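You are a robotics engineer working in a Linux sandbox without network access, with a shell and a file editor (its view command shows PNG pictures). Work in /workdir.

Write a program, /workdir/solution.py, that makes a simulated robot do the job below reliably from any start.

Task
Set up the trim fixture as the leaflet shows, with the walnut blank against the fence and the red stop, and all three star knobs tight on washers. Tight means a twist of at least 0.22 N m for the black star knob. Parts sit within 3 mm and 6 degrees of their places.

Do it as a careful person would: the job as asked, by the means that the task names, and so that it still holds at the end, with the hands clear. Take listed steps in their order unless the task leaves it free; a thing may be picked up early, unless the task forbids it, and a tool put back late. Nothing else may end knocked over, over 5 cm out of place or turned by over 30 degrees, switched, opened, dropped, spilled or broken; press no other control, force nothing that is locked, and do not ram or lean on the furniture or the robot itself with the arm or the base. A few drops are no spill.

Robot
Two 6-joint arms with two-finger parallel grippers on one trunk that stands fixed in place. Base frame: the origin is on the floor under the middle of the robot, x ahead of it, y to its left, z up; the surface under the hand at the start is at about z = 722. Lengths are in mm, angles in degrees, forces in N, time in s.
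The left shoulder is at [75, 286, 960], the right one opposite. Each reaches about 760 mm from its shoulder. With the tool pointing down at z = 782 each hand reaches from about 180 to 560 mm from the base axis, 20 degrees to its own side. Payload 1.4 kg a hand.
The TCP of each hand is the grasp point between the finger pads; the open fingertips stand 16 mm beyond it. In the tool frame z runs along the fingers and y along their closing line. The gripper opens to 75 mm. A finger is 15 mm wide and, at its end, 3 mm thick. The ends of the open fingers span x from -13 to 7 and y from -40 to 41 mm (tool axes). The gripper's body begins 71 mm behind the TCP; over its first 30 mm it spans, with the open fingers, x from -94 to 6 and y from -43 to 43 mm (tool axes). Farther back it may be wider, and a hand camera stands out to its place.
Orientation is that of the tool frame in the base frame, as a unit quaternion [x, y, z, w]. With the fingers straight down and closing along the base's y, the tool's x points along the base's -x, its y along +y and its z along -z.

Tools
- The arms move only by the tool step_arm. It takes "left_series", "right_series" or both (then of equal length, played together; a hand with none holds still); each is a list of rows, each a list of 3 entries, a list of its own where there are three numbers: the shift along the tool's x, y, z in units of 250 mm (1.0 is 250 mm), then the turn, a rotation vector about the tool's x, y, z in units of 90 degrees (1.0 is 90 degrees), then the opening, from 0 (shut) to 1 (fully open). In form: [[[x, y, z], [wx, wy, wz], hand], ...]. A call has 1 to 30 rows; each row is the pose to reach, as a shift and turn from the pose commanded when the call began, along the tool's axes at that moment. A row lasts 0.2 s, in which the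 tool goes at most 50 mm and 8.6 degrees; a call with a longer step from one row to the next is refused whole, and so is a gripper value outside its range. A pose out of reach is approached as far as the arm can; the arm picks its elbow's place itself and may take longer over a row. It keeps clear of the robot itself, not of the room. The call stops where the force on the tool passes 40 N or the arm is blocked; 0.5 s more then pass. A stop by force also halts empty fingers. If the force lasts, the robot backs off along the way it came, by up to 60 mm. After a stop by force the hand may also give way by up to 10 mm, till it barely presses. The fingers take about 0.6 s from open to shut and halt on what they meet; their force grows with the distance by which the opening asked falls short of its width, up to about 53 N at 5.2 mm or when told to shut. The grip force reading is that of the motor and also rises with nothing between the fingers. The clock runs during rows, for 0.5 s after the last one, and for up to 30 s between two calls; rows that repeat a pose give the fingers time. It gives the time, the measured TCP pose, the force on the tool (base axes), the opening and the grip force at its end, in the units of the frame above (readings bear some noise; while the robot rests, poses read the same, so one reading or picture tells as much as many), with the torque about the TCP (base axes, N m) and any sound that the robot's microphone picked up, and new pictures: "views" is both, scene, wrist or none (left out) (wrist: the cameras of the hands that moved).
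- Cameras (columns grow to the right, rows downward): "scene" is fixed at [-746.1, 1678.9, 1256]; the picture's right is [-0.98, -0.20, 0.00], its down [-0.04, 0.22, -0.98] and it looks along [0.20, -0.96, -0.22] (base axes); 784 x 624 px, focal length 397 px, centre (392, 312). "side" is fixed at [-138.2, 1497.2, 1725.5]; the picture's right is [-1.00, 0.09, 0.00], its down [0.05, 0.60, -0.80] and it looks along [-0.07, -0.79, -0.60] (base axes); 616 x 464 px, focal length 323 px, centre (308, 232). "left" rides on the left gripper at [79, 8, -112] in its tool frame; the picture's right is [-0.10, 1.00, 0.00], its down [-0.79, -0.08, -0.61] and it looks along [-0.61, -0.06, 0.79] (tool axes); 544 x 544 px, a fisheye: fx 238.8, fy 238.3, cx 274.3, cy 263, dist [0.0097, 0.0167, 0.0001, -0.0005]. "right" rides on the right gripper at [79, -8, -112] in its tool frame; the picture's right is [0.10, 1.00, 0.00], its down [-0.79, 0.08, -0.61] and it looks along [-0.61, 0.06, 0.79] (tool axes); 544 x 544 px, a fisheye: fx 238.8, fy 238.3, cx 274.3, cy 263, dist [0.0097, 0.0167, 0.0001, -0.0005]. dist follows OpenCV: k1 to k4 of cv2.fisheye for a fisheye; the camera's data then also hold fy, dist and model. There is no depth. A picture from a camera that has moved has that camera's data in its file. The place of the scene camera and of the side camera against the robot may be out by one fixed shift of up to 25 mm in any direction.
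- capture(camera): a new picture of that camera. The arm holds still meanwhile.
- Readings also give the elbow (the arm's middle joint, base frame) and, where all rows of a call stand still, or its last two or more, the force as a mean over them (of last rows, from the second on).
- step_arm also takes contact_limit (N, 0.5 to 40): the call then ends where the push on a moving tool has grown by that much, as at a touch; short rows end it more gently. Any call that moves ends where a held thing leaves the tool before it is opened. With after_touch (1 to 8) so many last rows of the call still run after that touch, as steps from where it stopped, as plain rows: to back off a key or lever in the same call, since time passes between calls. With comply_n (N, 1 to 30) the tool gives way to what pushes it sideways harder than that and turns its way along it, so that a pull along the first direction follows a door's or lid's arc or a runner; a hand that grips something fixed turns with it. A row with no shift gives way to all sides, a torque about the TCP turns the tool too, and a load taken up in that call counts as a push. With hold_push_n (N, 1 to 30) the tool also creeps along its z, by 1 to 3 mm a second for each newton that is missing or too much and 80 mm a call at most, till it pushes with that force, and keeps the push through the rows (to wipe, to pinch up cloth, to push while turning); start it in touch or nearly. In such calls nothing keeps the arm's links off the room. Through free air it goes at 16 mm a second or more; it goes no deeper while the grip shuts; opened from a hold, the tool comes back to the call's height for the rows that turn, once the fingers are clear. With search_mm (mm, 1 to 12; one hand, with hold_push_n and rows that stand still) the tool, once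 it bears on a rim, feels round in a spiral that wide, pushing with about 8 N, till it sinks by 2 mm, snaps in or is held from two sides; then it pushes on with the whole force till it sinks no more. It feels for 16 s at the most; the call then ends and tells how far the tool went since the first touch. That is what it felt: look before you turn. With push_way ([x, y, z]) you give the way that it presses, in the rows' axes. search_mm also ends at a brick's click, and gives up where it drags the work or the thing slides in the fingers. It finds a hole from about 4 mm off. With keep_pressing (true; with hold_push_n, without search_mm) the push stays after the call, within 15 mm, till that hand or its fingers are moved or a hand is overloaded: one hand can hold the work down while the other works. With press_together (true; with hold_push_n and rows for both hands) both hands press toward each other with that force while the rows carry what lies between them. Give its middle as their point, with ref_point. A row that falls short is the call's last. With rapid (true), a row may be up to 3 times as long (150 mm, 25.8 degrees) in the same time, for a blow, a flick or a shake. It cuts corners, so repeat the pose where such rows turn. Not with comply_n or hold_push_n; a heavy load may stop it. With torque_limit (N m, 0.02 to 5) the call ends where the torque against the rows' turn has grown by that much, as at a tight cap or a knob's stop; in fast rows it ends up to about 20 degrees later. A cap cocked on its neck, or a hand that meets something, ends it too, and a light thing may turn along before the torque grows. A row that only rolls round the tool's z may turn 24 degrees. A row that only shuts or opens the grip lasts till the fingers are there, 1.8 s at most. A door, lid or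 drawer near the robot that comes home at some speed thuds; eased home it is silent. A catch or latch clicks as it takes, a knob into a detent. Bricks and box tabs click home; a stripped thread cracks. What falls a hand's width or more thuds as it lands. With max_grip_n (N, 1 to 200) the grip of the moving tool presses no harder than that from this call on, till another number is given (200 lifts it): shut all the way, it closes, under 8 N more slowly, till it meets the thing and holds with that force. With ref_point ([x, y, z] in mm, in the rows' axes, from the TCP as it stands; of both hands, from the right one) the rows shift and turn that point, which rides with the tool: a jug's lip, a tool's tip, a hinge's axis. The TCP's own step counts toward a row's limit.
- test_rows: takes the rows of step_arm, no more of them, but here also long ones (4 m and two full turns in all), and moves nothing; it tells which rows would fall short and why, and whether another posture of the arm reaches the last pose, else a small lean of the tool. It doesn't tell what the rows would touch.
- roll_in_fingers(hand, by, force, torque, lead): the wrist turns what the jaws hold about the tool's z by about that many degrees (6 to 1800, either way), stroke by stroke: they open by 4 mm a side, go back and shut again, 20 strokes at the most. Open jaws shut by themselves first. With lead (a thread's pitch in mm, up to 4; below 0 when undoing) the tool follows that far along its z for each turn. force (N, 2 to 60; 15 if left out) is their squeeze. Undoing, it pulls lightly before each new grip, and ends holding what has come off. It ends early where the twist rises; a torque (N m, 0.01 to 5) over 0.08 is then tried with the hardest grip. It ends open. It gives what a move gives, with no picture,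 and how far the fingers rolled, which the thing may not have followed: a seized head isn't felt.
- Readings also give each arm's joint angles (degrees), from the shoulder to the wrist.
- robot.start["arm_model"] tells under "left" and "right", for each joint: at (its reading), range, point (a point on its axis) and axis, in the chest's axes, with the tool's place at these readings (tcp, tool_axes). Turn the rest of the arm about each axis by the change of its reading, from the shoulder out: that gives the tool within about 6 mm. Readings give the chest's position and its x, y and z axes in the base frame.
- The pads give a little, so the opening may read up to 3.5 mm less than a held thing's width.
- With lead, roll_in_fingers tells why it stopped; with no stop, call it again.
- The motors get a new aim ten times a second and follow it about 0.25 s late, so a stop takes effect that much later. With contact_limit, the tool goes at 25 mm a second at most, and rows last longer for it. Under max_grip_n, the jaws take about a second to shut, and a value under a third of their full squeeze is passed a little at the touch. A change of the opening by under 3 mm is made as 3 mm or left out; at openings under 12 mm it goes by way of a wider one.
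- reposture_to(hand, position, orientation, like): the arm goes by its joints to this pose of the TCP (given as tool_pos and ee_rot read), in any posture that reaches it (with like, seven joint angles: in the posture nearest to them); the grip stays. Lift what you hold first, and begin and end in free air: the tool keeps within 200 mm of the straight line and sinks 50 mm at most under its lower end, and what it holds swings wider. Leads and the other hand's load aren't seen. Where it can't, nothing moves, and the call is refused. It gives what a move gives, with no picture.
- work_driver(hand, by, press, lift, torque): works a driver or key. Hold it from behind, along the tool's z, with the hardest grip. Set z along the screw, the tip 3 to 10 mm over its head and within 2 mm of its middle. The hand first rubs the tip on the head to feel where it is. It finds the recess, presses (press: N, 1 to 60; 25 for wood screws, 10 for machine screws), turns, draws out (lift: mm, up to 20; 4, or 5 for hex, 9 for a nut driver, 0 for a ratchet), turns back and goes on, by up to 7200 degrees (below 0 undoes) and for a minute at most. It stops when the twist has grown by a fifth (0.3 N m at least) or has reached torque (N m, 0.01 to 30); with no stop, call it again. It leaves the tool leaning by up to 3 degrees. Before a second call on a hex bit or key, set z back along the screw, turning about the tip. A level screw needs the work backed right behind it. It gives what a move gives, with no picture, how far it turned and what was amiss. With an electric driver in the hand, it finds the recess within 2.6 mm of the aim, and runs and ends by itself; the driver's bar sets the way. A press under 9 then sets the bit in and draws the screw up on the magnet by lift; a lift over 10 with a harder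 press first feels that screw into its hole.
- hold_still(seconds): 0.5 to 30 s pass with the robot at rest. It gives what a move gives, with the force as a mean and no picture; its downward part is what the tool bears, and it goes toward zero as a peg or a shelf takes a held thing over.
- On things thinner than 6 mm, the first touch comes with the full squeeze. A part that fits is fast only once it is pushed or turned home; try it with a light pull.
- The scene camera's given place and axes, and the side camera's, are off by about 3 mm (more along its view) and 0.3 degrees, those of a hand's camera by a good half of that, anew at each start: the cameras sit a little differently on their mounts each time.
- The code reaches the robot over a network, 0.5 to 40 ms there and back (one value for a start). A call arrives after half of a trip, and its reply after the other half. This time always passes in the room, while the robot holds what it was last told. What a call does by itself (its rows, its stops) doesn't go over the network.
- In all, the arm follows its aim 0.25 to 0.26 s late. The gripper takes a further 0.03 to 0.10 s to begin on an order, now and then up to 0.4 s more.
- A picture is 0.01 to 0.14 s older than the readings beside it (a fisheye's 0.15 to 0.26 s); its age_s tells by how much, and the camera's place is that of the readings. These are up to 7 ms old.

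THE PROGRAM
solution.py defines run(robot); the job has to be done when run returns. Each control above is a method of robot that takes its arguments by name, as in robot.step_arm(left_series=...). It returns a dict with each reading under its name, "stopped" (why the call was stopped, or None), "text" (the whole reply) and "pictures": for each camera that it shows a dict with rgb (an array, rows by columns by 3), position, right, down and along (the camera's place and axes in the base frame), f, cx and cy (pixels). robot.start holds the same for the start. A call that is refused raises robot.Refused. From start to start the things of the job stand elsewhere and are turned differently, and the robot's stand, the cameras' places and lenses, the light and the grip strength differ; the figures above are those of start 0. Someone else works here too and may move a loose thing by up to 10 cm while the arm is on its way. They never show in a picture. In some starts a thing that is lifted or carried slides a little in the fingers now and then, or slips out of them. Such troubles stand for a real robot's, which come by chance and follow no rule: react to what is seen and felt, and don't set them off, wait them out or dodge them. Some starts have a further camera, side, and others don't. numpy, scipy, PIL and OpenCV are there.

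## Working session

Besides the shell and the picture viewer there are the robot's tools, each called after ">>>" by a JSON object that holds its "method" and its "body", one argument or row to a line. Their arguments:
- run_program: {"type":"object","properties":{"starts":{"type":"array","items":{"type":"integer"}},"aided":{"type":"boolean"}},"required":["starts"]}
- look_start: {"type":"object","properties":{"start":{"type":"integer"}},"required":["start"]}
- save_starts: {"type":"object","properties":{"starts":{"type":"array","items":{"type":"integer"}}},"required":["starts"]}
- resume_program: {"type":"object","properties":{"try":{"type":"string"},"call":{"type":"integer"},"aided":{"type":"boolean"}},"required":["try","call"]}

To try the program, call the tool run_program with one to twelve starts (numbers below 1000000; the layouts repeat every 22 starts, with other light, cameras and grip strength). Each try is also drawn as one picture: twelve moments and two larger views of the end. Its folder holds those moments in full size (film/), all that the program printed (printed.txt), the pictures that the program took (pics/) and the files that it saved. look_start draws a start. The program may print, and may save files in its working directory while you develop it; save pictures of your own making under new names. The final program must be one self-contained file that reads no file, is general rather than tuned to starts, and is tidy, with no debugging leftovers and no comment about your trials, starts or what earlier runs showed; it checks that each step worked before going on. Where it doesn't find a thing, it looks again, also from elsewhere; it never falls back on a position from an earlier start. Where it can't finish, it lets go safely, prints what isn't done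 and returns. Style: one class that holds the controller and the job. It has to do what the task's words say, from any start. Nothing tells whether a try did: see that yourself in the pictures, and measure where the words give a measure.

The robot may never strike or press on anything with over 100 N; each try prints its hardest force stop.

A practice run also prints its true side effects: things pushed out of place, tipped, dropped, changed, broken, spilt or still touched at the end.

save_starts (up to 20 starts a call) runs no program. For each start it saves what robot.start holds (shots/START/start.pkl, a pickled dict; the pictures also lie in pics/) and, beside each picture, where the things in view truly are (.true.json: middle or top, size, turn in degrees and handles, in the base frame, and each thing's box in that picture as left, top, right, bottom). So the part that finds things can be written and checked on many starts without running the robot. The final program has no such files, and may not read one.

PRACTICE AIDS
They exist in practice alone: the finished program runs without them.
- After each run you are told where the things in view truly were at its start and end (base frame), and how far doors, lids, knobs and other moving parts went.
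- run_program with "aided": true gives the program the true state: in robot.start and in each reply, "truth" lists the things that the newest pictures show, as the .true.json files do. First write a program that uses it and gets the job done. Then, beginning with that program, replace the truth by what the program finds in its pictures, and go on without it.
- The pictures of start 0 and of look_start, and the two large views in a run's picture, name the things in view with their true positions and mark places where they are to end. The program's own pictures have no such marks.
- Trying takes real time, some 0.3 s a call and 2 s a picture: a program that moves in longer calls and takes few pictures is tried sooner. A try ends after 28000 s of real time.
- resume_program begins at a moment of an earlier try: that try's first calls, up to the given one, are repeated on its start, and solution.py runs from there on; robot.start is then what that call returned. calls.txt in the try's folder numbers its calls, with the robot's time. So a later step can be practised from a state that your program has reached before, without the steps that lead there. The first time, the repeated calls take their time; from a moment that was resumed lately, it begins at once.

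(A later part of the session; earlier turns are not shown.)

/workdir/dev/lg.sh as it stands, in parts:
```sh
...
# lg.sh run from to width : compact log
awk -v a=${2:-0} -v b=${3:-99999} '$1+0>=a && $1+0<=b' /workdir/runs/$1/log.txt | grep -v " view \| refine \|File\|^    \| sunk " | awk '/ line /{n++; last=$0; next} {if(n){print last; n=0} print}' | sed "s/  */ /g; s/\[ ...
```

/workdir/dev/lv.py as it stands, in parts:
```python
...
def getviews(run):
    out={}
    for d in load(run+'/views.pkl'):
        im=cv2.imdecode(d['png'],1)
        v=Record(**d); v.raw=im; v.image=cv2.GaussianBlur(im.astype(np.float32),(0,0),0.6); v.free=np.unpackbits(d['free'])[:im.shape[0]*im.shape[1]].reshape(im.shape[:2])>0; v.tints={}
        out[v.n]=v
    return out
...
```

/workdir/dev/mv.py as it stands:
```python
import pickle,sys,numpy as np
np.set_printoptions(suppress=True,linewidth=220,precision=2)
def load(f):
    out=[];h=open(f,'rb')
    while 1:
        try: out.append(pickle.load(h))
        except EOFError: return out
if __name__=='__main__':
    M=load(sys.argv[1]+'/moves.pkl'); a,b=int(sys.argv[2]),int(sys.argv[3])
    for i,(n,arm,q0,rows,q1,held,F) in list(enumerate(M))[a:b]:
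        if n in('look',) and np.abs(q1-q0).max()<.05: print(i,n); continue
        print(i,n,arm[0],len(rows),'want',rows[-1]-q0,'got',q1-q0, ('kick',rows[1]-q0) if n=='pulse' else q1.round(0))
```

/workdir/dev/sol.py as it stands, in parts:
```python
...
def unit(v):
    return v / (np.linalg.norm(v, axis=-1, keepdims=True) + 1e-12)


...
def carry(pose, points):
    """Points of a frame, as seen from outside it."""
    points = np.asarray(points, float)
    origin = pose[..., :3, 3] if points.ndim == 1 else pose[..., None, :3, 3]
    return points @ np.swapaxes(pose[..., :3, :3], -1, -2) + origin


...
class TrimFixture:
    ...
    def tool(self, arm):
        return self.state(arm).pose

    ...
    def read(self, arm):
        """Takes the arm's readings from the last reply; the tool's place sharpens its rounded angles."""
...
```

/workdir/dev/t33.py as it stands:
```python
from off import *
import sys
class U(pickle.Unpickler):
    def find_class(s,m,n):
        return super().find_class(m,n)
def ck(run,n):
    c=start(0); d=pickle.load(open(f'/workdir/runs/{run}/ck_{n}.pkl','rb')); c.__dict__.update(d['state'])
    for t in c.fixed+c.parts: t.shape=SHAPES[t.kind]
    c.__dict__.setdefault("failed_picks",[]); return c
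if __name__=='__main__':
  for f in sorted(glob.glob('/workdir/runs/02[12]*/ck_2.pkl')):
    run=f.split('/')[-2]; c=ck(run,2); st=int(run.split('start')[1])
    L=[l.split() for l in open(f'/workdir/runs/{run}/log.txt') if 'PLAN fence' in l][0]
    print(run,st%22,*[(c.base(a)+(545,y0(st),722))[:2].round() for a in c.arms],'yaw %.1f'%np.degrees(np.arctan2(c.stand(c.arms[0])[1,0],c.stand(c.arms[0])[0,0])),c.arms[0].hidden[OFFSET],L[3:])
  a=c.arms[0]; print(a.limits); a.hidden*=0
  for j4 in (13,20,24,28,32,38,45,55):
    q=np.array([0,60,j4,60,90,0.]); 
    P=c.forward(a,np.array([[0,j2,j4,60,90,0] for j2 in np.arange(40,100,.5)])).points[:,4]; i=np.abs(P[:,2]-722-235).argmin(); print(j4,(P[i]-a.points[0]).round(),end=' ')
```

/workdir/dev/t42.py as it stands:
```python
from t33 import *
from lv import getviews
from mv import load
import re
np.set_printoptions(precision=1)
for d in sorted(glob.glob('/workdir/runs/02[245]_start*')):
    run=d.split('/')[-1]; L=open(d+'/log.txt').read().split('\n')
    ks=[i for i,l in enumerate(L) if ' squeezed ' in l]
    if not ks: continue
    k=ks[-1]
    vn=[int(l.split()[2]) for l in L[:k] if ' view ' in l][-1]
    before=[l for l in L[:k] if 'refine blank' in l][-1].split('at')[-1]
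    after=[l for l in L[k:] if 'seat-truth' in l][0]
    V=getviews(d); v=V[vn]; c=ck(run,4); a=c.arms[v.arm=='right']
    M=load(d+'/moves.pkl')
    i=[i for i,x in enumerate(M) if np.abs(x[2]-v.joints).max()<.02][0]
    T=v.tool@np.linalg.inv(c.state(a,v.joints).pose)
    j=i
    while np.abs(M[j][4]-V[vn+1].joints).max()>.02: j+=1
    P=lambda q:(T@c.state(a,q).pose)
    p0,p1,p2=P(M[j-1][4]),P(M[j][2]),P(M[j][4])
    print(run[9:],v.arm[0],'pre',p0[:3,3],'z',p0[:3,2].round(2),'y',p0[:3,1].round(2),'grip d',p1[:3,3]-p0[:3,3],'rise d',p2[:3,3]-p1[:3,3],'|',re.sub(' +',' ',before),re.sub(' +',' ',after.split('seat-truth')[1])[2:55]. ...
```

```bash
cd /workdir/dev; export OMP_NUM_THREADS=1 OPENBLAS_NUM_THREADS=1; sed -i 's/    while np.abs(M\[j\]\[4\]-V\[vn+1\].joints).max()>.02: j+=1/    j=i+1\n    while M[j][0]!="follow" or M[j][4][1]>M[j][2][1]-2: j+=1/' t42.py; python3 t42.py | sed 's/  */ /g; s/\[ /[/g; s/\.0,/,/g'
```

```text
242 l pre [6.6 17.7 51.6] z [0. -0.2 -1. ] y [-1. -0. -0.] grip d [0. -0. -0.] rise d [-2.9 -0. 40.5] | [-17.3 19.6 38.5] [-8.5 19.2 39.5] [-8, 19, 39.0], 90, 
243 l pre [7.6 22.8 51.1] z [0. -0.3 -1. ] y [1. 0. 0.] grip d [-0.6 0.5 -1.5] rise d [-2.9 0.7 37.9] | [-15.4 19.8 38.6] [-8.9 20.2 39.1] [-9, 20, 39.0], -90,
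244 l pre [5.6 18.3 49. ] z [-0. -0.2 -1. ] y [-1. -0. 0.] grip d [0.3 0.1 0.4] rise d [-1.9 0.9 41.7] | [-18.6 19.8 38.6] [-9.1 20.2 39.3] [-9, 20, 39.0], -90,
245 l pre [7.3 18. 50.9] z [0. -0.2 -1. ] y [-1. -0. -0.] grip d [-0.2 -0.1 0.1] rise d [-3.2 0.5 39.9] | [-16.3 19. 38.6] [-8.1 19.2 39.4] [-8, 19, 39.0], -90,
247 l pre [7.1 32.2 50.3] z [0. -0.4 -0.9] y [-1. -0. -0.] grip d [-0.3 -0.1 0.1] rise d [-2.1 0.3 40.9] | [-18.5 17.8 38.5] [-8.8 18.2 39.7] [-8, 18, 39.0], -90,
250 l pre [7.7 17.2 51.2] z [0. -0.1 -1. ] y [-1. -0. -0.] grip d [-0.2 0.4 0.1] rise d [-2.4 -0.5 39.7] | [-18.1 18.7 38.5] [-7.4 18.1 39.1] [-8, 18, 39.0], 90, 
251 l pre [6.7 18.8 51. ] z [0. -0.1 -1. ] y [-1. 0. -0.] grip d [-0.5 -0.6 0.2] rise d [-2.4 0.4 42.8] | [-17.3 20. 38.6] [-8.4 19.5 38.9] [-8, 20, 39.0], -90,
253 l pre [6.5 23. 49.4] z [0. -0.3 -1. ] y [1. -0. 0.] grip d [0.1 -0.3 0.2] rise d [-4.3 0.5 36. ] | [-18.5 19.9 38.5] [-8.5 20.1 38.9] [-9, 20, 39.0], 90, 
254 l pre [5.9 17.3 50.7] z [-0. -0.1 -1. ] y [-1. 0. 0.] grip d [0.3 -0.3 0.1] rise d [-0.9 0.4 42.7] | [-19.3 18.7 38.4] [-8.8 20.1 39.8] [-9, 20, 39.0], 90, 
256 l pre [3. 5. 49.4] z [-0. -0.3 -0.9] y [-1. 0. 0.] grip d [2.9 -0. 0.5] rise d [-2.4 0.9 41.9] | [-20.1 19.8 38.5] [-6.5 20. 38.8] [-9, 19, 39.0], -90, 
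260 l pre [3.2 22.9 50. ] z [0. -0.2 -1. ] y [1. 0. 0.] grip d [1.9 0.1 0.6] rise d [-2.4 1.5 40. ] | [-20.1 19.9 38.6] [-8.9 20.2 39.1] [-9, 20, 39.0], -90,
269 l pre [7.3 34.7 51. ] z [-0. -0.4 -0.9] y [-1. 0. 0.] grip d [0.1 -0.1 0.2] rise d [-2.8 0.5 41.8] | [-15.9 20.1 38.6] [-7.5 20.6 39.2] [-8, 20, 39.0], -90,
270 l pre [6.3 21.5 48.5] z [-0. -0.1 -1. ] y [1. -0. -0.] grip d [0.3 -0. 0.2] rise d [-3.3 0.2 40.1] | [-17.5 19.6 38.7] [-8.9 19.9 39. ] [-9, 19, 39.0], -90,
272 l pre [7. 18.4 50.6] z [-0. -0.2 -1. ] y [-1. 0. 0.] grip d [-0.2 -0.2 0.2] rise d [-2.6 0.4 41.3] | [-16. 19.8 38.7] [-8.3 19.8 39.3] [-8, 20, 39.0], -90,
274 l pre [5.8 19.4 50.6] z [0. -0.2 -1. ] y [-1. 0. -0.] grip d [0.5 -0.2 0.3] rise d [-2.8 0.1 40.8] | [-16.4 20.2 38.6] [-8.8 20.2 38.7] [-9, 20, 39.0], -90,
277 l pre [7.2 34.5 51.8] z [0. -0.3 -0.9] y [-1. 0. -0.] grip d [-0.3 -0.6 0.2] rise d [-3.1 0.7 41. ] | [-16.5 20.2 38.5] [-8.1 20.2 39.2] [-8, 20, 39.0], -90,
279 l pre [7.3 19. 50.4] z [0. -0.3 -1. ] y [-1. 0. -0.] grip d [0.1 -0.1 0.3] rise d [-2.6 0.6 40.7] | [-15.8 20.2 38.6] [-8.7 20.7 38.5] [-9, 21, 39.0], -90,
280 l pre [7. 22.8 49.8] z [0. -0.2 -1. ] y [1. -0. 0.] grip d [-0.2 0.3 -0. ] rise d [-2.3 1.3 40.1] | [-16.9 19.9 38.6] [-8.2 20.2 38.9] [-8, 20, 39.0], -90,
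281 l pre [6.7 21.2 50.7] z [-0. 0. -1.] y [1. -0. -0.] grip d [-0.2 -0. 0.2] rise d [-2.3 0.7 41.8] | [-17.2 19.4 38.7] [-8.4 19.9 39. ] [-8, 20, 39.0], -90,
283 l pre [6.6 18.5 49.7] z [-0. -0.1 -1. ] y [-1. -0. 0.] grip d [0.3 0.3 0.3] rise d [-2.7 0.5 42.4] | [-18.5 20.2 38.6] [-8.7 21. 39.5] [-9, 21, 39.0], 90, 0
285 l pre [6.2 16.7 51.5] z [0. -0.1 -1. ] y [-1. 0. -0.] grip d [0.3 0.2 0.2] rise d [-2.8 0.2 42. ] | [-18.5 18.8 38.5] [-8.9 20.5 38.9] [-9, 20, 39.0], -90,
271 l pre [7.2 22.2 47.1] z [0. -0.6 -0.8] y [1. -0. 0.] grip d [0.1 -0.3 0.3] rise d [-3.3 0.7 40.9] | [-18.2 19.2 38.5] [-8.6 19.1 39.1] [-9, 19, 39.0], -90,
278 l pre [12.3 22.1 100.2] z [0. -0.6 -0.8] y [1. 0. 0.] grip d [-0.7 0.3 -1.2] rise d [-52.4 360.9 28.3] | [-17.5 19. 38.5] [-7.2 20.7 38.5] [-8, 22, 39.0], -90,
286 l pre [6.2 18.7 50.1] z [-0. -0.2 -1. ] y [-1. 0. 0.] grip d [0.3 -0.2 0.2] rise d [-1.8 -0. 43.6] | [-15.1 19.9 38.7] [-8.4 19.4 39.1] [-9, 20, 39.0], 90, 
287 l pre [5.1 21.5 49.8] z [-0. -0.2 -1. ] y [1. 0. -0.] grip d [1.9 -0.1 -0.8] rise d [-2.6 0.4 41. ] | [-17.1 20.1 38.6] [-8.9 20.3 38.9] [-9, 20, 39.0], -90,
288 l pre [6. 18.5 50. ] z [-0. -0.1 -1. ] y [-1. 0. 0.] grip d [0.1 -0.5 0.2] rise d [-1.3 -0.2 43.7] | [-18.4 20. 38.5] [-8.7 21.4 39.3] [-8, 21, 39.0], -90,
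289 l pre [3.5 18.3 50.3] z [-0. -0.2 -1. ] y [-1. 0. 0.] grip d [0.8 0.1 1.1] rise d [-3.2 0.5 41.5] | [-20.7 19.9 38.5] [-9.1 21. 40.4] [-9, 21, 39.0], -90, 
297 l pre [6.6 23. 48.7] z [-0. -0.3 -1. ] y [1. 0. -0.] grip d [0. -0.2 0.2] rise d [-1.5 0.2 42. ] | [-18.5 19.8 38.6] [-8.7 20.4 39. ] [-9, 20, 39.0], 90, 
298 l pre [5.4 18.1 49.8] z [-0. -0.1 -1. ] y [-1. 0. 0.] grip d [1.6 -0.4 0.6] rise d [-2.5 -0. 42. ] | [-19.7 20.2 38.5] [-7.7 19. 38.5] [-9, 20, 39.0], -90, 
300 l pre [5.2 22. 47.2] z [-0. -0.6 -0.8] y [1. -0. 0.] grip d [0.7 0.4 0.2] rise d [-4.1 -0.2 41. ] | [-20.2 19.9 38.5] [-8.4 21. 38.7] [-9, 20, 39.0], -90, 
305 l pre [6. 18.9 49.8] z [-0. -0.1 -1. ] y [-1. -0. 0.] grip d [0.9 -0.3 2.9] rise d [-1.5 0.7 42.5] | [-17.4 19.6 38.5] [-8.6 19.9 38.6] [-8, 20, 39.0], -90,
306 l pre [5.4 21.7 49. ] z [-0. -0.3 -1. ] y [1. -0. -0.] grip d [0.9 -0. 0.1] rise d [-2.3 0.9 41.5] | [-15.9 19.4 38.7] [-8.6 22.5 38.9] [-9, 22, 39.0], 90, 
```

```bash
cd /workdir/dev; export OMP_NUM_THREADS=1 OPENBLAS_NUM_THREADS=1; cat t41.py; python3 t41.py | cut -c1-170 | head -60
```

```text
import glob,re,numpy as np
num=lambda s:[float(x) for x in re.findall(r'-?\d+\.?\d*',s)]
G={}
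for f in sorted(glob.glob('/workdir/runs/02[1245]*/log.txt')):
    run=f.split('/')[-2]; L=open(f).read().split('\n'); kind=None
    for i,l in enumerate(L):
        if ' hover ' in l: kind=l.split()[2]; h=L[i+1]
        if ' gripped ' in l:
            v=num(l.split('gripped')[1]); G.setdefault(kind,[]).append(v)
            if np.abs(v[1:4]).max()>2: print('  off',run,kind,v)
        if 'MISHAP' in l and ('left the tool' in l or 'slipped' in l):
            nx=next((x for x in L[i:] if 'hover-truth' in x),'')
            last=[x for x in L[:i] if not re.search(' view | refine ',x)][-1]
            print(run,kind,l.split('row')[-1][:3],'after:',last[:22],'| from',h.split('TRUE')[-1][3:40],'-> ',nx.split('TRUE')[-1][3:44])
for k,v in G.items():
    v=np.array(v); print(k,len(v),'width',np.percentile(v[:,0],[5,50,95]).round(1),'z',np.percentile(v[:,3],[1,10,50,90,99]).round(1))
  off 021_start220 stop [43.2, 4.0, -1.8, 0.1, -0.1, -0.5, 0.1]
  off 021_start229 pin [8.7, 0.8, -0.0, 2.2, -0.3, 0.1, -0.1]
  off 021_start240 washer [22.4, 4.0, 0.8, 3.1, 0.3, -0.0, 0.2]
  off 022_start243 washer [22.4, 1.5, -1.4, 2.5, -0.2, -0.6, 0.0]
  off 022_start243 knob [34.2, 1.2, -1.8, 2.7, -0.5, 0.2, -0.0]
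  off 022_start244 pin [8.6, 2.0, -0.3, 2.9, -0.2, -0.3, 0.3]
022_start244 featherboard  9  after: 302 gripped 58.3 [-0.8 | from [27.0, 387.0, 20.0], -136.0, 0, {}) ->  [26.0, 382.0, 20.0], -130.0, 0, {})
  off 022_start245 pin [8.6, 2.4, -0.1, 2.1, 0.0, -0.7, 0.4]
022_start245 pin  9  after: 47 gripped 8.6 [ 2.4 - | from [-85.0, -323.0, 37.0], -90.0, 0, {}) ->  [-85.0, -367.0, 37.0], -90.0, 0, {})
  off 022_start245 blank [11.0, -1.1, -0.5, -2.1, -0.6, 0.1, 0.2]
  off 022_start247 pin [8.6, -3.0, 2.1, -5.1, 0.4, 0.8, 0.1]
  off 022_start247 stop [42.8, -2.5, -1.4, -6.6, -0.6, 0.5, -0.4]
022_start247 knob  4  after: 812 knob 0.29 [ 0.   0 | from [97.0, -318.0, 24.0], 6.0, 0, {}) ->  [-13.0, -355.0, 24.0], -86.0, 0, {})
  off 022_start250 pin [8.7, 1.5, -2.7, 3.8, -0.3, -0.7, 0.3]
022_start251 knob  7  after: 748 knob 0.36 [-0.1 -0 | from [-209.0, -187.0, 12.0], -15.0, 0, {}) ->  [6.0, -394.0, 24.0], -44.0, 0, {})
022_start251 knob  8  after: 763 knob 0.4 [  0.2  - | from [-209.0, -187.0, 12.0], -15.0, 0, {}) ->  [6.0, -394.0, 24.0], -44.0, 0, {})
022_start251 knob  6  after: 776 knob 0.38 [ 0.2 -0 | from [-209.0, -187.0, 12.0], -15.0, 0, {}) ->  [6.0, -394.0, 24.0], -44.0, 0, {})
  off 022_start256 pin [8.6, -0.2, 1.2, -2.9, 0.6, -0.0, 0.3]
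  off 022_start256 fence [29.8, -1.0, 1.8, -13.2, 0.5, 0.3, -0.1]
  off 022_start256 stop [43.4, 9.2, -1.1, 2.9, 0.3, -1.1, 0.1]
  off 022_start256 stop [43.5, 8.5, 0.6, 2.1, 0.6, -2.3, 0.4]
  off 022_start256 stop [43.0, -2.2, 1.6, -3.3, 0.5, 1.0, 0.1]
  off 022_start256 washer [22.6, 1.0, -1.1, 2.6, -0.3, -0.3, -0.1]
  off 022_start256 knob [39.0, -2.5, 3.7, -3.5, 0.6, 0.4, -0.1]
  off 024_start269 fence [30.0, -0.0, -0.5, -12.2, 0.0, 0.2, 0.5]
024_start269 blank  8  after: 254 gripped 11.1 [0.8  | from [0.0, 265.0, 22.0], 0.0, 0, {}) ->  [-1.0, 264.0, 22.0], -1.0, 0, {})
024_start274 featherboard  9  after: 291 gripped 58.3 [-0.3 | from [-38.0, 372.0, 20.0], -47.0, 0, {}) ->  [-38.0, 372.0, 20.0], -47.0, 0, {})
  off 024_start277 fence [29.4, 1.1, -2.5, -2.7, -0.3, -0.8, -0.3]
  off 024_start278 fence [21.4, -0.4, -1.3, -25.9, -2.3, -1.0, 0.2]
  off 024_start278 fence [21.4, -1.4, -0.4, -26.4, -2.4, -1.0, 0.1]
  off 024_start278 fence [21.4, -2.9, 0.1, -26.0, -2.4, -0.2, 0.7]
  off 024_start278 fence [21.4, -1.5, -2.2, -25.8, -2.4, -1.0, 0.4]
  off 024_start278 fence [21.8, -0.1, -2.1, -25.4, -2.0, -1.6, -0.5]
  off 024_start278 fence [21.8, -1.5, -0.7, -25.7, -2.1, -0.8, 0.6]
  off 024_start278 fence [21.4, -1.4, -0.6, -26.2, -2.3, -0.8, 0.8]
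  off 024_start281 pin [8.6, 2.5, 1.6, -0.4, 0.3, -0.3, 0.0]
  off 024_start281 washer [22.4, 2.1, -1.4, 3.1, -0.3, -0.3, -0.1]
025_start288 stop  8  after: 85 gripped 69.7 [ 0.5  | from [142.0, -57.0, 20.0], -179.0, 0, {}) ->  [157.0, -88.0, 20.0], 0.0, 180, {})
  off 025_start288 blank [11.2, 3.0, 0.3, 2.0, -0.0, -0.6, 0.2]
  off 025_start297 pin [8.5, -1.5, 1.7, -3.5, 0.8, 0.6, -0.1]
025_start297 knob  9  after: 659 gripped 34.0 [ 0.7 | from [11.0, -412.0, 13.0], -62.0, 5, {}) ->  [7.0, -440.0, 17.0], 10.0, 90, {})
025_start300 stop  8  after: 366 lean 0.0 2 | from [-221.0, -127.0, 8.0], -150.0, 0, {}) ->  [-132.0, -176.0, 20.0], 47.0, 180, {})
025_start300 knob  9  after: 613 gripped 39.3 [ 0.8 | from [-179.0, -194.0, 15.0], -138.0, 53, { ->  [-35.0, -335.0, 24.0], 57.0, 0, {})
  off 025_start305 pin [8.8, 1.2, -1.8, 6.3, -0.4, -0.7, -0.1]
  off 025_start306 pin [8.7, 2.3, 0.9, -0.1, 0.3, -0.4, 0.1]
  off 025_start306 washer [0.0, -1.8, 0.6, -4.7, 0.2, 0.7, -0.3]
  off 025_start306 washer [11.5, -0.2, -6.6, -3.0, -1.0, 0.3, 1.9]
stop 84 width [42.9 43.2 69.8] z [-3.9 -1.  -0.1  0.8  2.2]
pin 92 width [8.5 8.6 8.8] z [-3.6 -1.1 -0.2  1.1  4. ]
fence 57 width [21.4 29.6 29.7] z [-26.3 -25.5  -0.4   0.6   1. ]
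blank 39 width [10.9 11.  11.2] z [-1.8 -1.  -0.3  0.8  1.9]
featherboard 44 width [58.1 58.3 58.5] z [-1.4 -0.9 -0.   0.9  1.2]
washer 107 width [21.7 22.4 22.7] z [-2.9 -1.   0.1  1.1  3.1]
knob 164 width [33.8 34.  39.2] z [-1.5 -0.8 -0.1  0.9  1.2]
```

```bash
cd /workdir/dev; export OMP_NUM_THREADS=1 OPENBLAS_NUM_THREADS=1; cat t35.py; python3 t35.py | sed 's/  */ /g; s/\[ /[/g' | cut -c1-150 | head -70
```

```text
from off import *
from mv import load
import re
c=start(0)
for f in sorted(glob.glob('/workdir/runs/02[1245]*/log.txt')):
    run=f.split('/')[-2]; L=open(f).read().split('\n'); M=[m for m in load(f.replace('log.txt','moves.pkl')) if m[0]=='press' and len(m[3])>6]
    k=0; out=[]
    num=lambda s:[float(x) for x in re.findall(r'-?\d+\.?\d*',s)]
    H=[]
    for i,l in enumerate(L):
        if ' pressed ' in l:
            m=M[k]; k+=1
            prev=[x for x in L[:i] if ' DRAG ' in x or ' SEAT ' in x][-1]
            if ' SEAT ' in prev: continue
            hov=[x for x in L[:i] if ' hover ' in x][-1].split()[2]; h=num([x for x in L[:i] if 'hover-truth' in x][-1].split('truth')[1])[:3]
            nx=next((x for x in L[i:] if ' fetch ' in x and 'float' in x),None)
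            p=num(nx.split('float64')[1])[1:4] if nx else [0,0,0]
            d=num(prev.split('[',1)[1]); a=[a for a in c.arms if a.name==m[1]][0]; T=c.forward(a,m[2]).pose
            want=np.array(d[3:6])-d[:3]; got=np.array(p)-h
            out.append(f"{run} {hov} lean {np.degrees(np.arccos(-T[2,2])):.0f} ytilt {np.degrees(np.arcsin(T[2,1])):.0f} want {np.linalg.norm(want):.0f} got {got@unit(want):.0f}")
    print(*out[:4],sep='\n') if out else 0
021_start220 blank lean 15 ytilt 0 want 105 got 3
021_start220 blank lean 1 ytilt 1 want 55 got 9
021_start220 blank lean 1 ytilt 1 want 60 got 61
021_start220 blank lean 4 ytilt 1 want 45 got 45
021_start221 blank lean 18 ytilt -1 want 40 got 7
021_start221 blank lean 2 ytilt 2 want 45 got 7
021_start221 blank lean 12 ytilt 1 want 50 got 43
021_start221 blank lean 3 ytilt 0 want 75 got 69
021_start222 stop lean 44 ytilt -1 want 105 got 75
021_start222 stop lean 41 ytilt -1 want 85 got 117
021_start224 stop lean 44 ytilt -0 want 80 got 82
021_start224 featherboard lean 34 ytilt 0 want 105 got 90
021_start229 stop lean 52 ytilt -5 want 105 got 96
021_start229 pin lean 3 ytilt -2 want 25 got 11
021_start232 stop lean 43 ytilt -1 want 105 got 102
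021_start237 stop lean 53 ytilt -1 want 105 got 12
021_start240 stop lean 42 ytilt -1 want 105 got 103
021_start240 blank lean 2 ytilt 2 want 55 got 52
021_start240 featherboard lean 27 ytilt -1 want 105 got 102
021_start240 featherboard lean 2 ytilt -1 want 105 got 105
022_start244 stop lean 45 ytilt 19 want 105 got 104
022_start244 fence lean 14 ytilt -0 want 95 got 48
022_start247 featherboard lean 33 ytilt -2 want 105 got 100
022_start250 stop lean 46 ytilt -19 want 100 got 97
022_start251 stop lean 52 ytilt -3 want 105 got 102
022_start253 stop lean 47 ytilt 0 want 95 got 95
022_start254 stop lean 43 ytilt -0 want 105 got 104
022_start256 stop lean 34 ytilt -14 want 80 got 82
022_start256 fence lean 9 ytilt -0 want 75 got 21
022_start256 fence lean 9 ytilt 0 want 75 got 19
022_start256 fence lean 14 ytilt 0 want 45 got 33
022_start259 stop lean 53 ytilt -26 want 105 got -1
022_start259 stop lean 53 ytilt -26 want 105 got -0
022_start259 stop lean 53 ytilt -26 want 105 got -0
022_start259 stop lean 52 ytilt -25 want 105 got -1
022_start260 knob lean 29 ytilt 0 want 105 got 14
024_start269 featherboard lean 33 ytilt -2 want 105 got 98
024_start269 knob lean 3 ytilt -2 want 105 got 2
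024_start271 stop lean 36 ytilt 6 want 105 got 107
024_start274 stop lean 50 ytilt 1 want 100 got -1
024_start274 stop lean 50 ytilt 2 want 100 got -3
024_start283 featherboard lean 38 ytilt 2 want 105 got 47
024_start283 featherboard lean 27 ytilt 1 want 105 got 106
024_start285 stop lean 48 ytilt -1 want 105 got 101
025_start271 stop lean 37 ytilt 6 want 105 got 109
025_start288 stop lean 49 ytilt -1 want 105 got -0
025_start288 stop lean 50 ytilt -1 want 105 got -2
025_start288 stop lean 54 ytilt 23 want 105 got 102
025_start295 stop lean 53 ytilt -3 want 105 got -0
025_start295 stop lean 53 ytilt -3 want 105 got 0
025_start295 stop lean 53 ytilt -3 want 105 got 0
025_start295 stop lean 53 ytilt -3 want 105 got -0
025_start297 stop lean 46 ytilt 1 want 95 got 95
025_start298 stop lean 43 ytilt 0 want 105 got 106
025_start300 fence lean 14 ytilt 0 want 105 got 53
025_start305 stop lean 40 ytilt 1 want 105 got 104
025_start306 stop lean 37 ytilt -0 want 105 got 106
025_start306 featherboard lean 27 ytilt -1 want 105 got 94
```

```bash
cd /workdir; for r in 021_start229 021_start237 022_start251 022_start253 022_start259 024_start274 024_start285 025_start288 025_start295 025_start297; do echo == $r; grep -h " DRAG \| pressed \|MISHAP" runs/$r/log.txt | head -8 | sed 's/  */ /g; s/\[ /[/g' | cut -c1-120; done
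```

```text
== 021_start229
30 DRAG right 3.75 [123.9 -215.7 43.5] [18.9 -215.7 43.5] [0.6 0.5 -0.6]
37 pressed [0.2 7.2 -2.1 -0.4 -1.5 2.7] [12.4 5. 2.1]
66 DRAG right 1.13 [-83.7 -330. 52. ] [-83.7 -355. 52. ] [0. 0. -1.]
68 MISHAP the pin is no longer where it was
115 DRAG right 0.11 [-83.6 -330.7 52. ] [-104.8 -309.5 52. ] [0. 0. -1.]
117 MISHAP the pin is no longer where it was
130 DRAG right 0.11 [-83.6 -330.4 52. ] [-104.8 -309.2 52. ] [0. 0. -1.]
132 MISHAP the pin is no longer where it was
== 021_start237
30 DRAG right 3.79 [125.9 -277.1 43.4] [28.9 -317.3 43.4] [0.8 0. -0.6]
36 pressed [13. 2.7 4.5 2.7 -2.9 -2. ] [13.5 4.4 2.8]
75 DRAG right 2.12 [-102.3 -326.7 52. ] [-199.3 -286.5 52. ] [0. 0. -1.]
77 MISHAP the pin is no longer where it was
99 MISHAP the pin is no longer where it was
118 DRAG right 2.11 [-105.3 -312.1 52. ] [-210.3 -312.1 52. ] [0. 0. -1.]
120 MISHAP the pin is no longer where it was
132 MISHAP the pin is no longer where it was
== 022_start251
30 DRAG right 3.24 [129.3 -213.6 43.7] [24.3 -213.6 43.7] [0.7 0.3 -0.6]
36 pressed [-7.9 -0.9 -7.4 -0.7 1.9 0.3] [5.4 -0.5 6.3]
760 MISHAP the left arm was stopped: stopped in row 7 (left hand): the held thing left the tool; the commanded pose is n
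773 MISHAP the left arm was stopped: stopped in row 8 (left hand): the held thing left the tool; the commanded pose is n
788 MISHAP the left arm was stopped: stopped in row 6 (left hand): the held thing left the tool; the commanded pose is n
== 022_start253
31 DRAG left 1.97 [132.8 -7.2 44. ] [65.6 60. 44. ] [0.5 -0.5 -0.7]
38 pressed [-3.8 3. -2.7 0.7 0.8 0.3] [4. -1.6 6.3]
174 MISHAP the stop is no longer where it was
== 022_start259
30 DRAG right 4.63 [133.7 -278.7 43.8] [36.7 -318.9 43.8] [0.6 0.5 -0.6]
38 MISHAP the right arm was stopped: stopped in row 26 (right hand): the force on the tool passed its limit at 40 N (the
44 DRAG right 4.65 [133.8 -278.7 43.6] [36.8 -318.8 43.6] [0.6 0.5 -0.6]
53 pressed [-19.8 -5.7 -17.3 -1.5 4.8 0.2] [2.4 1.3 6.6]
59 DRAG right 4.66 [133.8 -278.6 43.7] [36.8 -318.8 43.7] [0.6 0.5 -0.6]
67 pressed [-19.1 -6.5 -17.6 -1.5 4.9 -0.3] [2.4 1.3 6.9]
73 DRAG right 4.67 [134.1 -278.4 43.7] [37. -318.6 43.7] [0.6 0.5 -0.6]
80 pressed [-18.9 -6.4 -17.4 -1.6 4.8 -0.2] [2.8 1.4 7.7]
== 024_start274
37 DRAG left 2.53 [87.4 -106.4 43.4] [49.1 -14. 43.4] [0.4 -0.7 -0.6]
42 pressed [-4.2 21.1 -16.9 3.2 2. 2.4] [5.6 -1. 4.3]
48 DRAG left 2.58 [88.2 -108.5 43. ] [50. -16.1 43. ] [0.4 -0.7 -0.6]
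54 pressed [-5.4 21. -16.8 3.1 2.2 2.6] [5. -0.9 4.4]
295 MISHAP the left arm was stopped: stopped in row 9 (left hand): the held thing left the tool; the commanded pose is n
== 024_start285
36 DRAG right 1.79 [101.8 -173.3 44.6] [4.8 -213.4 44.6] [0.7 0.2 -0.7]
42 pressed [-4.4 -0.9 -3.1 -0.4 1. 0.1] [3.4 1.4 7.4]
== 025_start288
37 DRAG left 2.84 [142.4 -26. 43.1] [68.2 48.2 43.1] [0.6 -0.5 -0.6]
44 MISHAP the left arm was stopped: stopped in row 20 (left hand): the force on the tool passed its limit at 40 N (the r
54 DRAG left 2.8 [141.3 -29.5 43.3] [67. 44.7 43.3] [0.6 -0.5 -0.6]
60 pressed [-16.5 12.4 -15.7 1.4 4.5 1.6] [3.2 -0.9 7.5]
66 DRAG left 2.83 [141.4 -31.2 43.1] [67.1 43. 43.1] [0.6 -0.5 -0.6]
72 pressed [-16.1 12. -15.7 1.4 4.4 1.2] [2.9 -0.4 7.6]
90 MISHAP the left arm was stopped: stopped in row 8 (left hand): the held thing left the tool; the commanded pose is no
100 DRAG left 5.37 [150.7 -77.9 43.2] [150.7 27.1 43.2] [0.6 -0.5 -0.6]
== 025_start295
36 DRAG right 3.3 [126.1 -225.2 43.5] [21.1 -225.2 43.5] [0.7 0.3 -0.6]
42 pressed [-20.7 -0.8 -16.1 -1.1 4.6 1.3] [1.1 1.4 7.2]
48 DRAG right 3.31 [127.6 -225.1 43.1] [22.6 -225.1 43.1] [0.7 0.3 -0.6]
53 pressed [-20.4 -0.1 -15.7 -1.3 4.5 1.2] [1.7 1. 7. ]
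59 DRAG right 2.56 [128.2 -225.3 43.2] [23.2 -225.3 43.2] [0.7 0.3 -0.6]
65 pressed [-21.6 -0.9 -15.8 -1.1 4.6 1.2] [2.1 1.3 7.5]
71 DRAG right 2.57 [128.7 -225.3 43.2] [23.7 -225.3 43.2] [0.7 0.3 -0.6]
77 pressed [-21.3 -0.1 -15.5 -1.2 4.5 1. ] [2.9 1. 7.1]
== 025_start297
37 DRAG left 1.86 [122.9 -20.9 44.4] [55.7 46.3 44.4] [0.5 -0.5 -0.7]
42 pressed [-3. 1.9 -1.4 0.5 0.8 0.2] [5.1 -3.1 7.8]
663 MISHAP the right arm was stopped: stopped in row 9 (right hand): the held thing left the tool; the commanded pose is
```

```bash
cd /workdir/dev; export OMP_NUM_THREADS=1 OPENBLAS_NUM_THREADS=1; cat > t43.py <<'E'
from t33 import *
from lv import getviews
import re
num=lambda s:[float(x) for x in re.findall(r'-?\d+\.?\d*',s)]
np.set_printoptions(precision=1)
for run in '021_start229 021_start237 022_start251 022_start259 024_start274 025_start288 025_start295'.split():
    d='/workdir/runs/'+run; L=open(d+'/log.txt').read().split('\n')
    try: V=getviews(d)
    except Exception as e: print(run,e); continue
    for i,l in enumerate(L):
        if ' DRAG ' in l:
            hv=next((k for k in range(i,len(L)) if ' hover ' in L[k] or 'MISHAP' in L[k]),None)
            if 'hover stop' not in L[hv]: continue
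            vn=[int(x.split()[2]) for x in L[:hv] if ' view ' in x][-1]; v=V[vn]
            P=[p[1] for p in v.parts if p[0]=='stop'][0] if hasattr(v,'parts') and isinstance(v.parts[0],tuple) else [p.pose for p in v.parts if p.kind=='stop'][0]
            q=num(l.split('[',1)[1]); a,b=np.array(q[:3]),np.array(q[3:6]); z=v.tool[:3,2]
            tip=a+16*z+7*v.tool[:3,0]; w=unit(b-a); h=carry(P,(0,-13,0))-tip
            nx=next((x for x in L[hv:] if ' fetch ' in x and 'float' in x),None); p=np.array(num(nx.split('float64')[1])[1:4])
            print(run,l.split()[0],'lean %.0f ytilt %.0f dragdir-vs-z %.0f'%(np.degrees(np.arccos(-z[2])),np.degrees(np.arcsin(v.tool[2,1])),np.degrees(np.arccos(-w@unit(z*(1,1,0))))),'hole along %.1f across %.1f'%(h@w,np.cross(w,h)[2]),'got %.0f'%((p-P[:3,3])@w),'J4 %.0f'%v.joints[2])
E
python3 t43.py
```

```text
021_start229 30 lean 49 ytilt 0 dragdir-vs-z 40 hole along 0.1 across 0.8 got 95 J4 50
021_start237 30 lean 50 ytilt -0 dragdir-vs-z 23 hole along -24.9 across -2.3 got 12 J4 45
022_start251 30 lean 50 ytilt -0 dragdir-vs-z 20 hole along 7.2 across 1.0 got 101 J4 49
022_start259 30 lean 49 ytilt -22 dragdir-vs-z 18 hole along -16.3 across -4.6 got -0 J4 56
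022_start259 44 lean 49 ytilt -22 dragdir-vs-z 18 hole along -16.4 across -4.7 got 0 J4 54
022_start259 59 lean 49 ytilt -22 dragdir-vs-z 17 hole along -16.3 across -4.9 got -0 J4 54
022_start259 73 lean 49 ytilt -22 dragdir-vs-z 17 hole along -16.3 across -4.9 got 0 J4 53
022_start259 86 lean 50 ytilt -23 dragdir-vs-z 17 hole along -16.2 across -4.8 got 0 J4 54
022_start259 102 lean 49 ytilt -22 dragdir-vs-z 18 hole along -16.4 across -4.6 got -0 J4 54
022_start259 116 lean 49 ytilt -22 dragdir-vs-z 18 hole along -16.5 across -4.7 got -0 J4 53
022_start259 131 lean 49 ytilt -23 dragdir-vs-z 17 hole along -16.4 across -4.7 got -0 J4 54
022_start259 143 lean 50 ytilt -22 dragdir-vs-z 17 hole along -16.3 across -4.8 got 0 J4 54
022_start259 155 lean 49 ytilt -22 dragdir-vs-z 17 hole along -16.4 across -4.9 got 0 J4 55
022_start259 167 lean 50 ytilt -23 dragdir-vs-z 17 hole along -16.3 across -4.7 got -0 J4 54
022_start259 185 lean 49 ytilt -22 dragdir-vs-z 18 hole along -16.5 across -4.5 got -0 J4 54
022_start259 197 lean 50 ytilt -23 dragdir-vs-z 17 hole along -16.2 across -4.7 got -0 J4 53Traceback (most recent call last):
  File "/workdir/dev/t43.py", line 18, in <module>
    nx=next((x for x in L[hv:] if ' fetch ' in x and 'float' in x),None); p=np.array(num(nx.split('float64')[1])[1:4])
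                                                                                         ^^^^^^^^
AttributeError: 'NoneType' object has no attribute 'split'
```

```bash
cd /workdir/dev; export OMP_NUM_THREADS=1 OPENBLAS_NUM_THREADS=1; sed -i "s/'021_start229 021_start237 022_start251 022_start259 /'/" t43.py; python3 t43.py
```

```text
024_start274 37 lean 50 ytilt 0 dragdir-vs-z 8 hole along 4.0 across -10.6 got -1 J4 55
024_start274 48 lean 49 ytilt -0 dragdir-vs-z 7 hole along 4.3 across -10.9 got -2 J4 53
025_start288 37 lean 49 ytilt -0 dragdir-vs-z 5 hole along -0.7 across 8.0 got -2 J4 47
025_start288 54 lean 50 ytilt 0 dragdir-vs-z 5 hole along -0.8 across 7.9 got -1 J4 48
025_start288 66 lean 49 ytilt -0 dragdir-vs-z 5 hole along -1.1 across 7.7 got -1 J4 49
025_start288 100 lean 54 ytilt 24 dragdir-vs-z 49 hole along 6.6 across 2.2 got 104 J4 53
025_start295 36 lean 49 ytilt -0 dragdir-vs-z 20 hole along 3.7 across -10.7 got -1 J4 55
025_start295 48 lean 50 ytilt -0 dragdir-vs-z 19 hole along 4.1 across -10.7 got -0 J4 53
025_start295 59 lean 50 ytilt -0 dragdir-vs-z 19 hole along 4.2 across -10.8 got -0 J4 53
025_start295 71 lean 50 ytilt -0 dragdir-vs-z 19 hole along 4.2 across -10.8 got -1 J4 52
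025_start295 92 lean 49 ytilt -0 dragdir-vs-z 20 hole along 4.2 across -10.8 got -1 J4 51
025_start295 105 lean 50 ytilt 0 dragdir-vs-z 19 hole along 4.5 across -10.8 got -0 J4 51
025_start295 117 lean 50 ytilt 0 dragdir-vs-z 20 hole along 4.5 across -10.9 got -0 J4 50
025_start295 129 lean 49 ytilt 0 dragdir-vs-z 20 hole along 4.6 across -10.8 got -1 J4 50
025_start295 149 lean 50 ytilt 0 dragdir-vs-z 20 hole along 4.7 across -10.8 got -0 J4 49
025_start295 160 lean 50 ytilt 0 dragdir-vs-z 20 hole along 4.8 across -10.8 got -0 J4 50
025_start295 172 lean 49 ytilt 0 dragdir-vs-z 20 hole along 4.8 across -10.9 got 0 J4 49
025_start295 188 lean 50 ytilt 0 dragdir-vs-z 20 hole along 4.9 across -10.8 got -0 J4 49
025_start295 199 lean 49 ytilt 0 dragdir-vs-z 20 hole along 4.8 across -10.9 got -0 J4 49
025_start295 210 lean 50 ytilt 0 dragdir-vs-z 20 hole along 4.9 across -10.8 got -0 J4 49
025_start295 221 lean 50 ytilt -0 dragdir-vs-z 20 hole along 4.9 across -10.9 got -0 J4 49
025_start295 238 lean 49 ytilt -0 dragdir-vs-z 20 hole along 4.8 across -10.9 got -1 J4 49
025_start295 250 lean 49 ytilt -22 dragdir-vs-z 40 hole along -0.3 across 13.4 got 105 J4 49
```

```bash
cd /workdir; grep -n "CKPT [23]" runs/025_start278/log.txt; awk '$1+0>=100 && $1+0<=330' runs/025_start278/log.txt | grep -v " refine \|File\|^    \|hover\|fetch" | sed "s/  */ /g; s/\[ /[/g; s/np.float64//g" | awk '/ view /{v=$0; next} {print $0, (/ line /? "  |" v:"")}' | cut -c1-140 | head -70
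```

```text
549:152 == CKPT 2 t=284 real=574 cpu=43
903:279 == CKPT 3 t=567 real=1173 cpu=65
106 PLAN pin right 8.5 0.74 1 
114 gripped 8.6 [0.2 0. 0.7 0.2 0.1 0.1] 
116 lean 0.0 0 
120 line 0 [1.2 1.1 0. 0. -0.1 0.1] 4.74   |120 view 33 r 190/384 [0.3 -0.7 0.1 -0. 0. 0. ]
125 line 1 [2.2 2. 5.9 0.5 -0.3 -0.8] -1.45   |125 view 34 r 177/375 [0.1 -0.2 -0. -0.1 0. -0. ]
130 SLID 
130 line 2 [-5.6 -2.6 0. -0.9 1.7 0.1] 3.59   |130 view 35 r 182/379 [0.7 -0.6 0.2 0.1 -0. -0. ]
135 line 3 [1.5 0.6 0. -0.3 0.3 -0. ] 6.82   |135 view 36 r 189/390 [-0.2 0.1 0.2 -0.1 -0.1 0. ]
140 line 4 [1.1 0.6 0. -0.1 0.1 -0.2] 3.39   |140 view 37 r 185/390 [-0.8 0.3 -0.5 -0. 0.1 0.1]
144 line 5 [-0.8 0.5 0. -0.1 0.6 -0.4] 3.34   |144 view 38 r 188/385 [0.6 -0.4 0.1 -0. -0.1 0. ]
147 line 6 [0.1 0.1 0. -0.2 0.4 -0.5] 4.35   |147 view 39 r 187/389 [0.1 -0.4 -0.1 0. -0. 0. ]
149 entered [1.3 0.6 -11.1 0.2 -0.2 -0.2] [-3.4 -2.2 0. ] 
152 SEAT pin 0.38 [0. -0.1 -1.3 0.1 -0.2 -0. ] 
152 seat-truth 1 [12.7 -100.2 40.7] ('TRUE', [13.0, -100.0, 42.0], -74.0, 0, {}) 
152 == CKPT 2 t=284 real=574 cpu=43 
161 PLAN fence left 17.85 0.23 3 
165 gripped 29.7 [0.5 0.1 0.1 -0. -0.2 -0.1] 
173 put [-4.3 0.8 0.8 -0.2 1.1 -0.2] [-0.9 -0.2 3.8] 
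179 PLAN fence left 12.17 0.84 1 
188 gripped 29.7 [-0. 0.4 -0.1 -0. 0.2 0.3] 
190 lean 1.0 2 
194 line 0 [19.7 -8.8 0. -1.8 -1.5 -0.4] 6.55   |194 view 53 l 188/266 [-9.1 1.7 -0.8 -0.1 -0.2 0.1]
199 line 1 [30.7 -3.3 22. -0.3 -2.3 -0.2] -17.51   |199 view 54 l 221/335 [-14.7 1.8 10.5 -0.4 -2.4 -0.1]
204 line 2 [47.1 -2.6 39. 0.4 -5.1 -0.8] -34.53   |204 view 55 l 141/345 [-10.1 2.3 -8.7 -0.1 1.1 0.4]
209 line 3 [39.5 -2. 27.9 0.9 -2.5 -0.7] -23.42   |209 view 56 l 114/346 [-1.6 0.2 0.5 -0. 0.2 -0.1]
214 line 4 [43.4 -0.9 39.3 0.9 -6.2 -0.9] -34.78   |214 view 57 l 246/341 [6. -0.3 -1.6 -0.2 -0. -0. ]
219 line 5 [35.2 -2.6 34.1 -0.6 -2. -0.4] -29.65   |219 view 58 l 248/345 [-7.3 0.3 -1. 0. 0.4 -0.1]
224 line 6 [36.3 -1.8 33.1 -0.2 -2.3 -0.3] -28.58   |224 view 59 l 241/345 [1.3 -0.2 -4.5 0. 0.4 -0. ]
229 line 7 [37.1 -2.6 33.7 -0.5 -2.1 -0.4] -29.24   |229 view 60 l 246/345 [-1.5 0.3 0.6 -0.1 0.1 0. ]
233 MISHAP the fence could not be lined up 
239 put [-1.3 1.4 -0.2 0.3 0.3 0.5] [1.1 0.1 -1.2] 
250 PLAN fence left 13.73 0.86 1 
256 gripped 29.7 [0.8 -0.7 -0.3 -0.4 0.3 0.4] 
258 lean 2.0 8.72 
262 line 0 [5.2 -1.7 0. -0.3 0.2 0.1] 5.06   |262 view 68 l 200/296 [-4.1 0.8 0.1 -0.1 0.1 -0. ]
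267 line 1 [3. -0.3 2.5 0. 0.7 -0.1] 1.98   |267 view 69 l 213/300 [-1.4 0.4 -0.2 -0.1 0. 0.1]
272 line 2 [-0.1 0. 0. 0.3 1.3 -0.2] 2.59   |272 view 70 l 220/308 [-0.4 -0.3 -0. -0. -0.1 -0. ]
274 sunk [2.2 0.1 10.1 -0. -0.5 0.1] [2.6 -0.3 -2.2] 
275 sunk [2.4 -0.4 0.4 -0.1 -1. 0. ] [1.2 0.1 -1.3] 
276 entered [-1.3 0.4 -30.8 -0.3 -0.5 0.1] [-1.6 0. -2.7] 
279 SEAT fence 0.72 [1.1 0.4 1.6 0.6 -0.1 -0.1] 
279 seat-truth 1 [13.8 0.9 45.5] ('TRUE', [12.0, 1.0, 44.0], 90.0, 0, {}) 
279 == CKPT 3 t=567 real=1173 cpu=65 
287 PLAN stop left 15.14 4.49 9 
297 gripped 43.2 [-0.4 0.5 0.6 -0.1 0.3 -0.2] 
305 put [2.4 -2.2 1.6 -0.6 -0.6 0.1] [-0.3 0.1 1.2] 
312 PLAN stop left 5.54 0.9 1 
318 gripped 43.2 [0. 1.3 0.1 0.5 0.1 0. ] 
320 lean 0.0 2 
322 SLID 
324 line 0 [1. -1.8 0. -0.3 -0.1 -0.3] 3.38   |324 view 84 l 186/434 [0.1 -0.2 0.1 0.1 0.1 -0.1]
329 line 1 [-0.5 0.6 0. 0.3 0.2 0.1] 3.73   |329 view 85 l 189/430 [-0.7 -0.2 0.3 -0.1 0. -0. ]
```

```bash
cd /workdir/dev; export OMP_NUM_THREADS=1 OPENBLAS_NUM_THREADS=1; cat > t44.py <<'E'
from t33 import *
from lv import getviews
np.set_printoptions(precision=0)
for d in sorted(glob.glob('/workdir/runs/02[245]_start*')):
    run=d.split('/')[-1]; L=open(d+'/log.txt').read().split('\n'); V=None; kind=None; out=[]
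    for i,l in enumerate(L):
        if ' PLAN ' in l: kind=l.split()[2]
        if kind=='fence' and ' lean ' in l: out.append('|lean %s:'%l.split()[2])
        if kind=='fence' and ' line ' in l:
            V=V or getviews(d); vn=[int(x.split()[2]) for x in L[:i] if ' view ' in x][-1]
            e=[float(x) for x in l.split('[')[1].split(']')[0].split()]
            out.append('%.0f(%.0f)'%(V[vn].joints[2],e[0]))
    print(run[9:],int(run[9:])%22,*out)
E
python3 t44.py
```

```text
242 0 42(-0) 40(1) 41(-0) 41(0)
243 1 49(2) 50(3) 50(1) 49(-2) 48(-0)
244 2 43(2) 43(-0) 45(0) 45(-0)
245 3 42(0) 42(1) 42(-0) 42(-0)
247 5 47(2) 47(1) 49(1) 48(0)
250 8 42(3) 42(0) 42(0) 42(0)
251 9 39(-2) 38(0)
253 11 47(1) 48(0)
254 12 47(2) 47(0)
256 14 33(11) 18(21) 16(62) 20(7) 20(-2) 21(-13) 18(-14) 16(-25) 26(28) 18(1) 21(38) 18(25) 20(16) 19(16) 22(2) 17(-29) 33(11) 23(15) 24(3) 22(4) 17(-13) 22(4) 26(4) 28(4)
259 17
260 18 49(1) 49(-0) 49(-0)
269 5 |lean 0.0: 48(3) 48(-0)
270 6 |lean 0.0: 52(3) 52(1) 52(0)
271 7
272 8 |lean 0.0: 49(2) 50(-0) 50(-0)
274 10 |lean 0.0: 47(0) 47(-1) 47(-0)
277 13 |lean 0.0: 56(-2) 56(-2) 56(-0)
278 14
279 15 |lean 0.0: 52(1) 53(2) 53(-1) 54(1) 53(0)
280 16 |lean 0.0: 52(5) 52(-0) 52(0)
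281 17 |lean 0.0: 57(3) 57(0) 57(0) 57(0)
283 19 |lean 0.0: 50(2) 49(0)
285 21 |lean 0.0: 47(3) 47(-1) 47(0) 47(-0) 47(-0) 47(-0)
271 7 |lean 0.0: 37(1) 38(-1) 37(1) 38(-0) 37(-2) 38(0) 37(2) 34(-0) 37(1) 33(0)
278 14 |lean 1.0: 30(20) 18(31) 17(47) 27(40) 20(43) 21(35) 25(36) 26(37) |lean 2.0: 34(5) 34(3) 35(-0)
286 0 |lean 0.0: 46(3) 45(-0)
287 1 |lean 0.0: 49(2) 48(-0) 49(1) 49(0) 49(0)
288 2 |lean 0.0: 45(2) 45(0)
289 3 |lean 0.0: 49(1) 49(0)
295 9 |lean 0.0: 45(1) 45(-1) 45(-0)
297 11 |lean 0.0: 51(3) 50(-0) 50(-0)
298 12 |lean 0.0: 51(3) 51(-2) 51(1) 51(0)
300 14 |lean 1.0: 34(4) 33(2) 32(3) 26(10) 22(21) 27(28) 19(29) 19(20) |lean 3.0: 39(1) 38(1) 38(-0) 39(-1) 37(1) 36(1) 36(0) 38(0)
305 19 |lean 0.0: 49(2) 48(-1) 48(1) 48(-0)
306 20 |lean 0.0: 52(3) 51(0)
```

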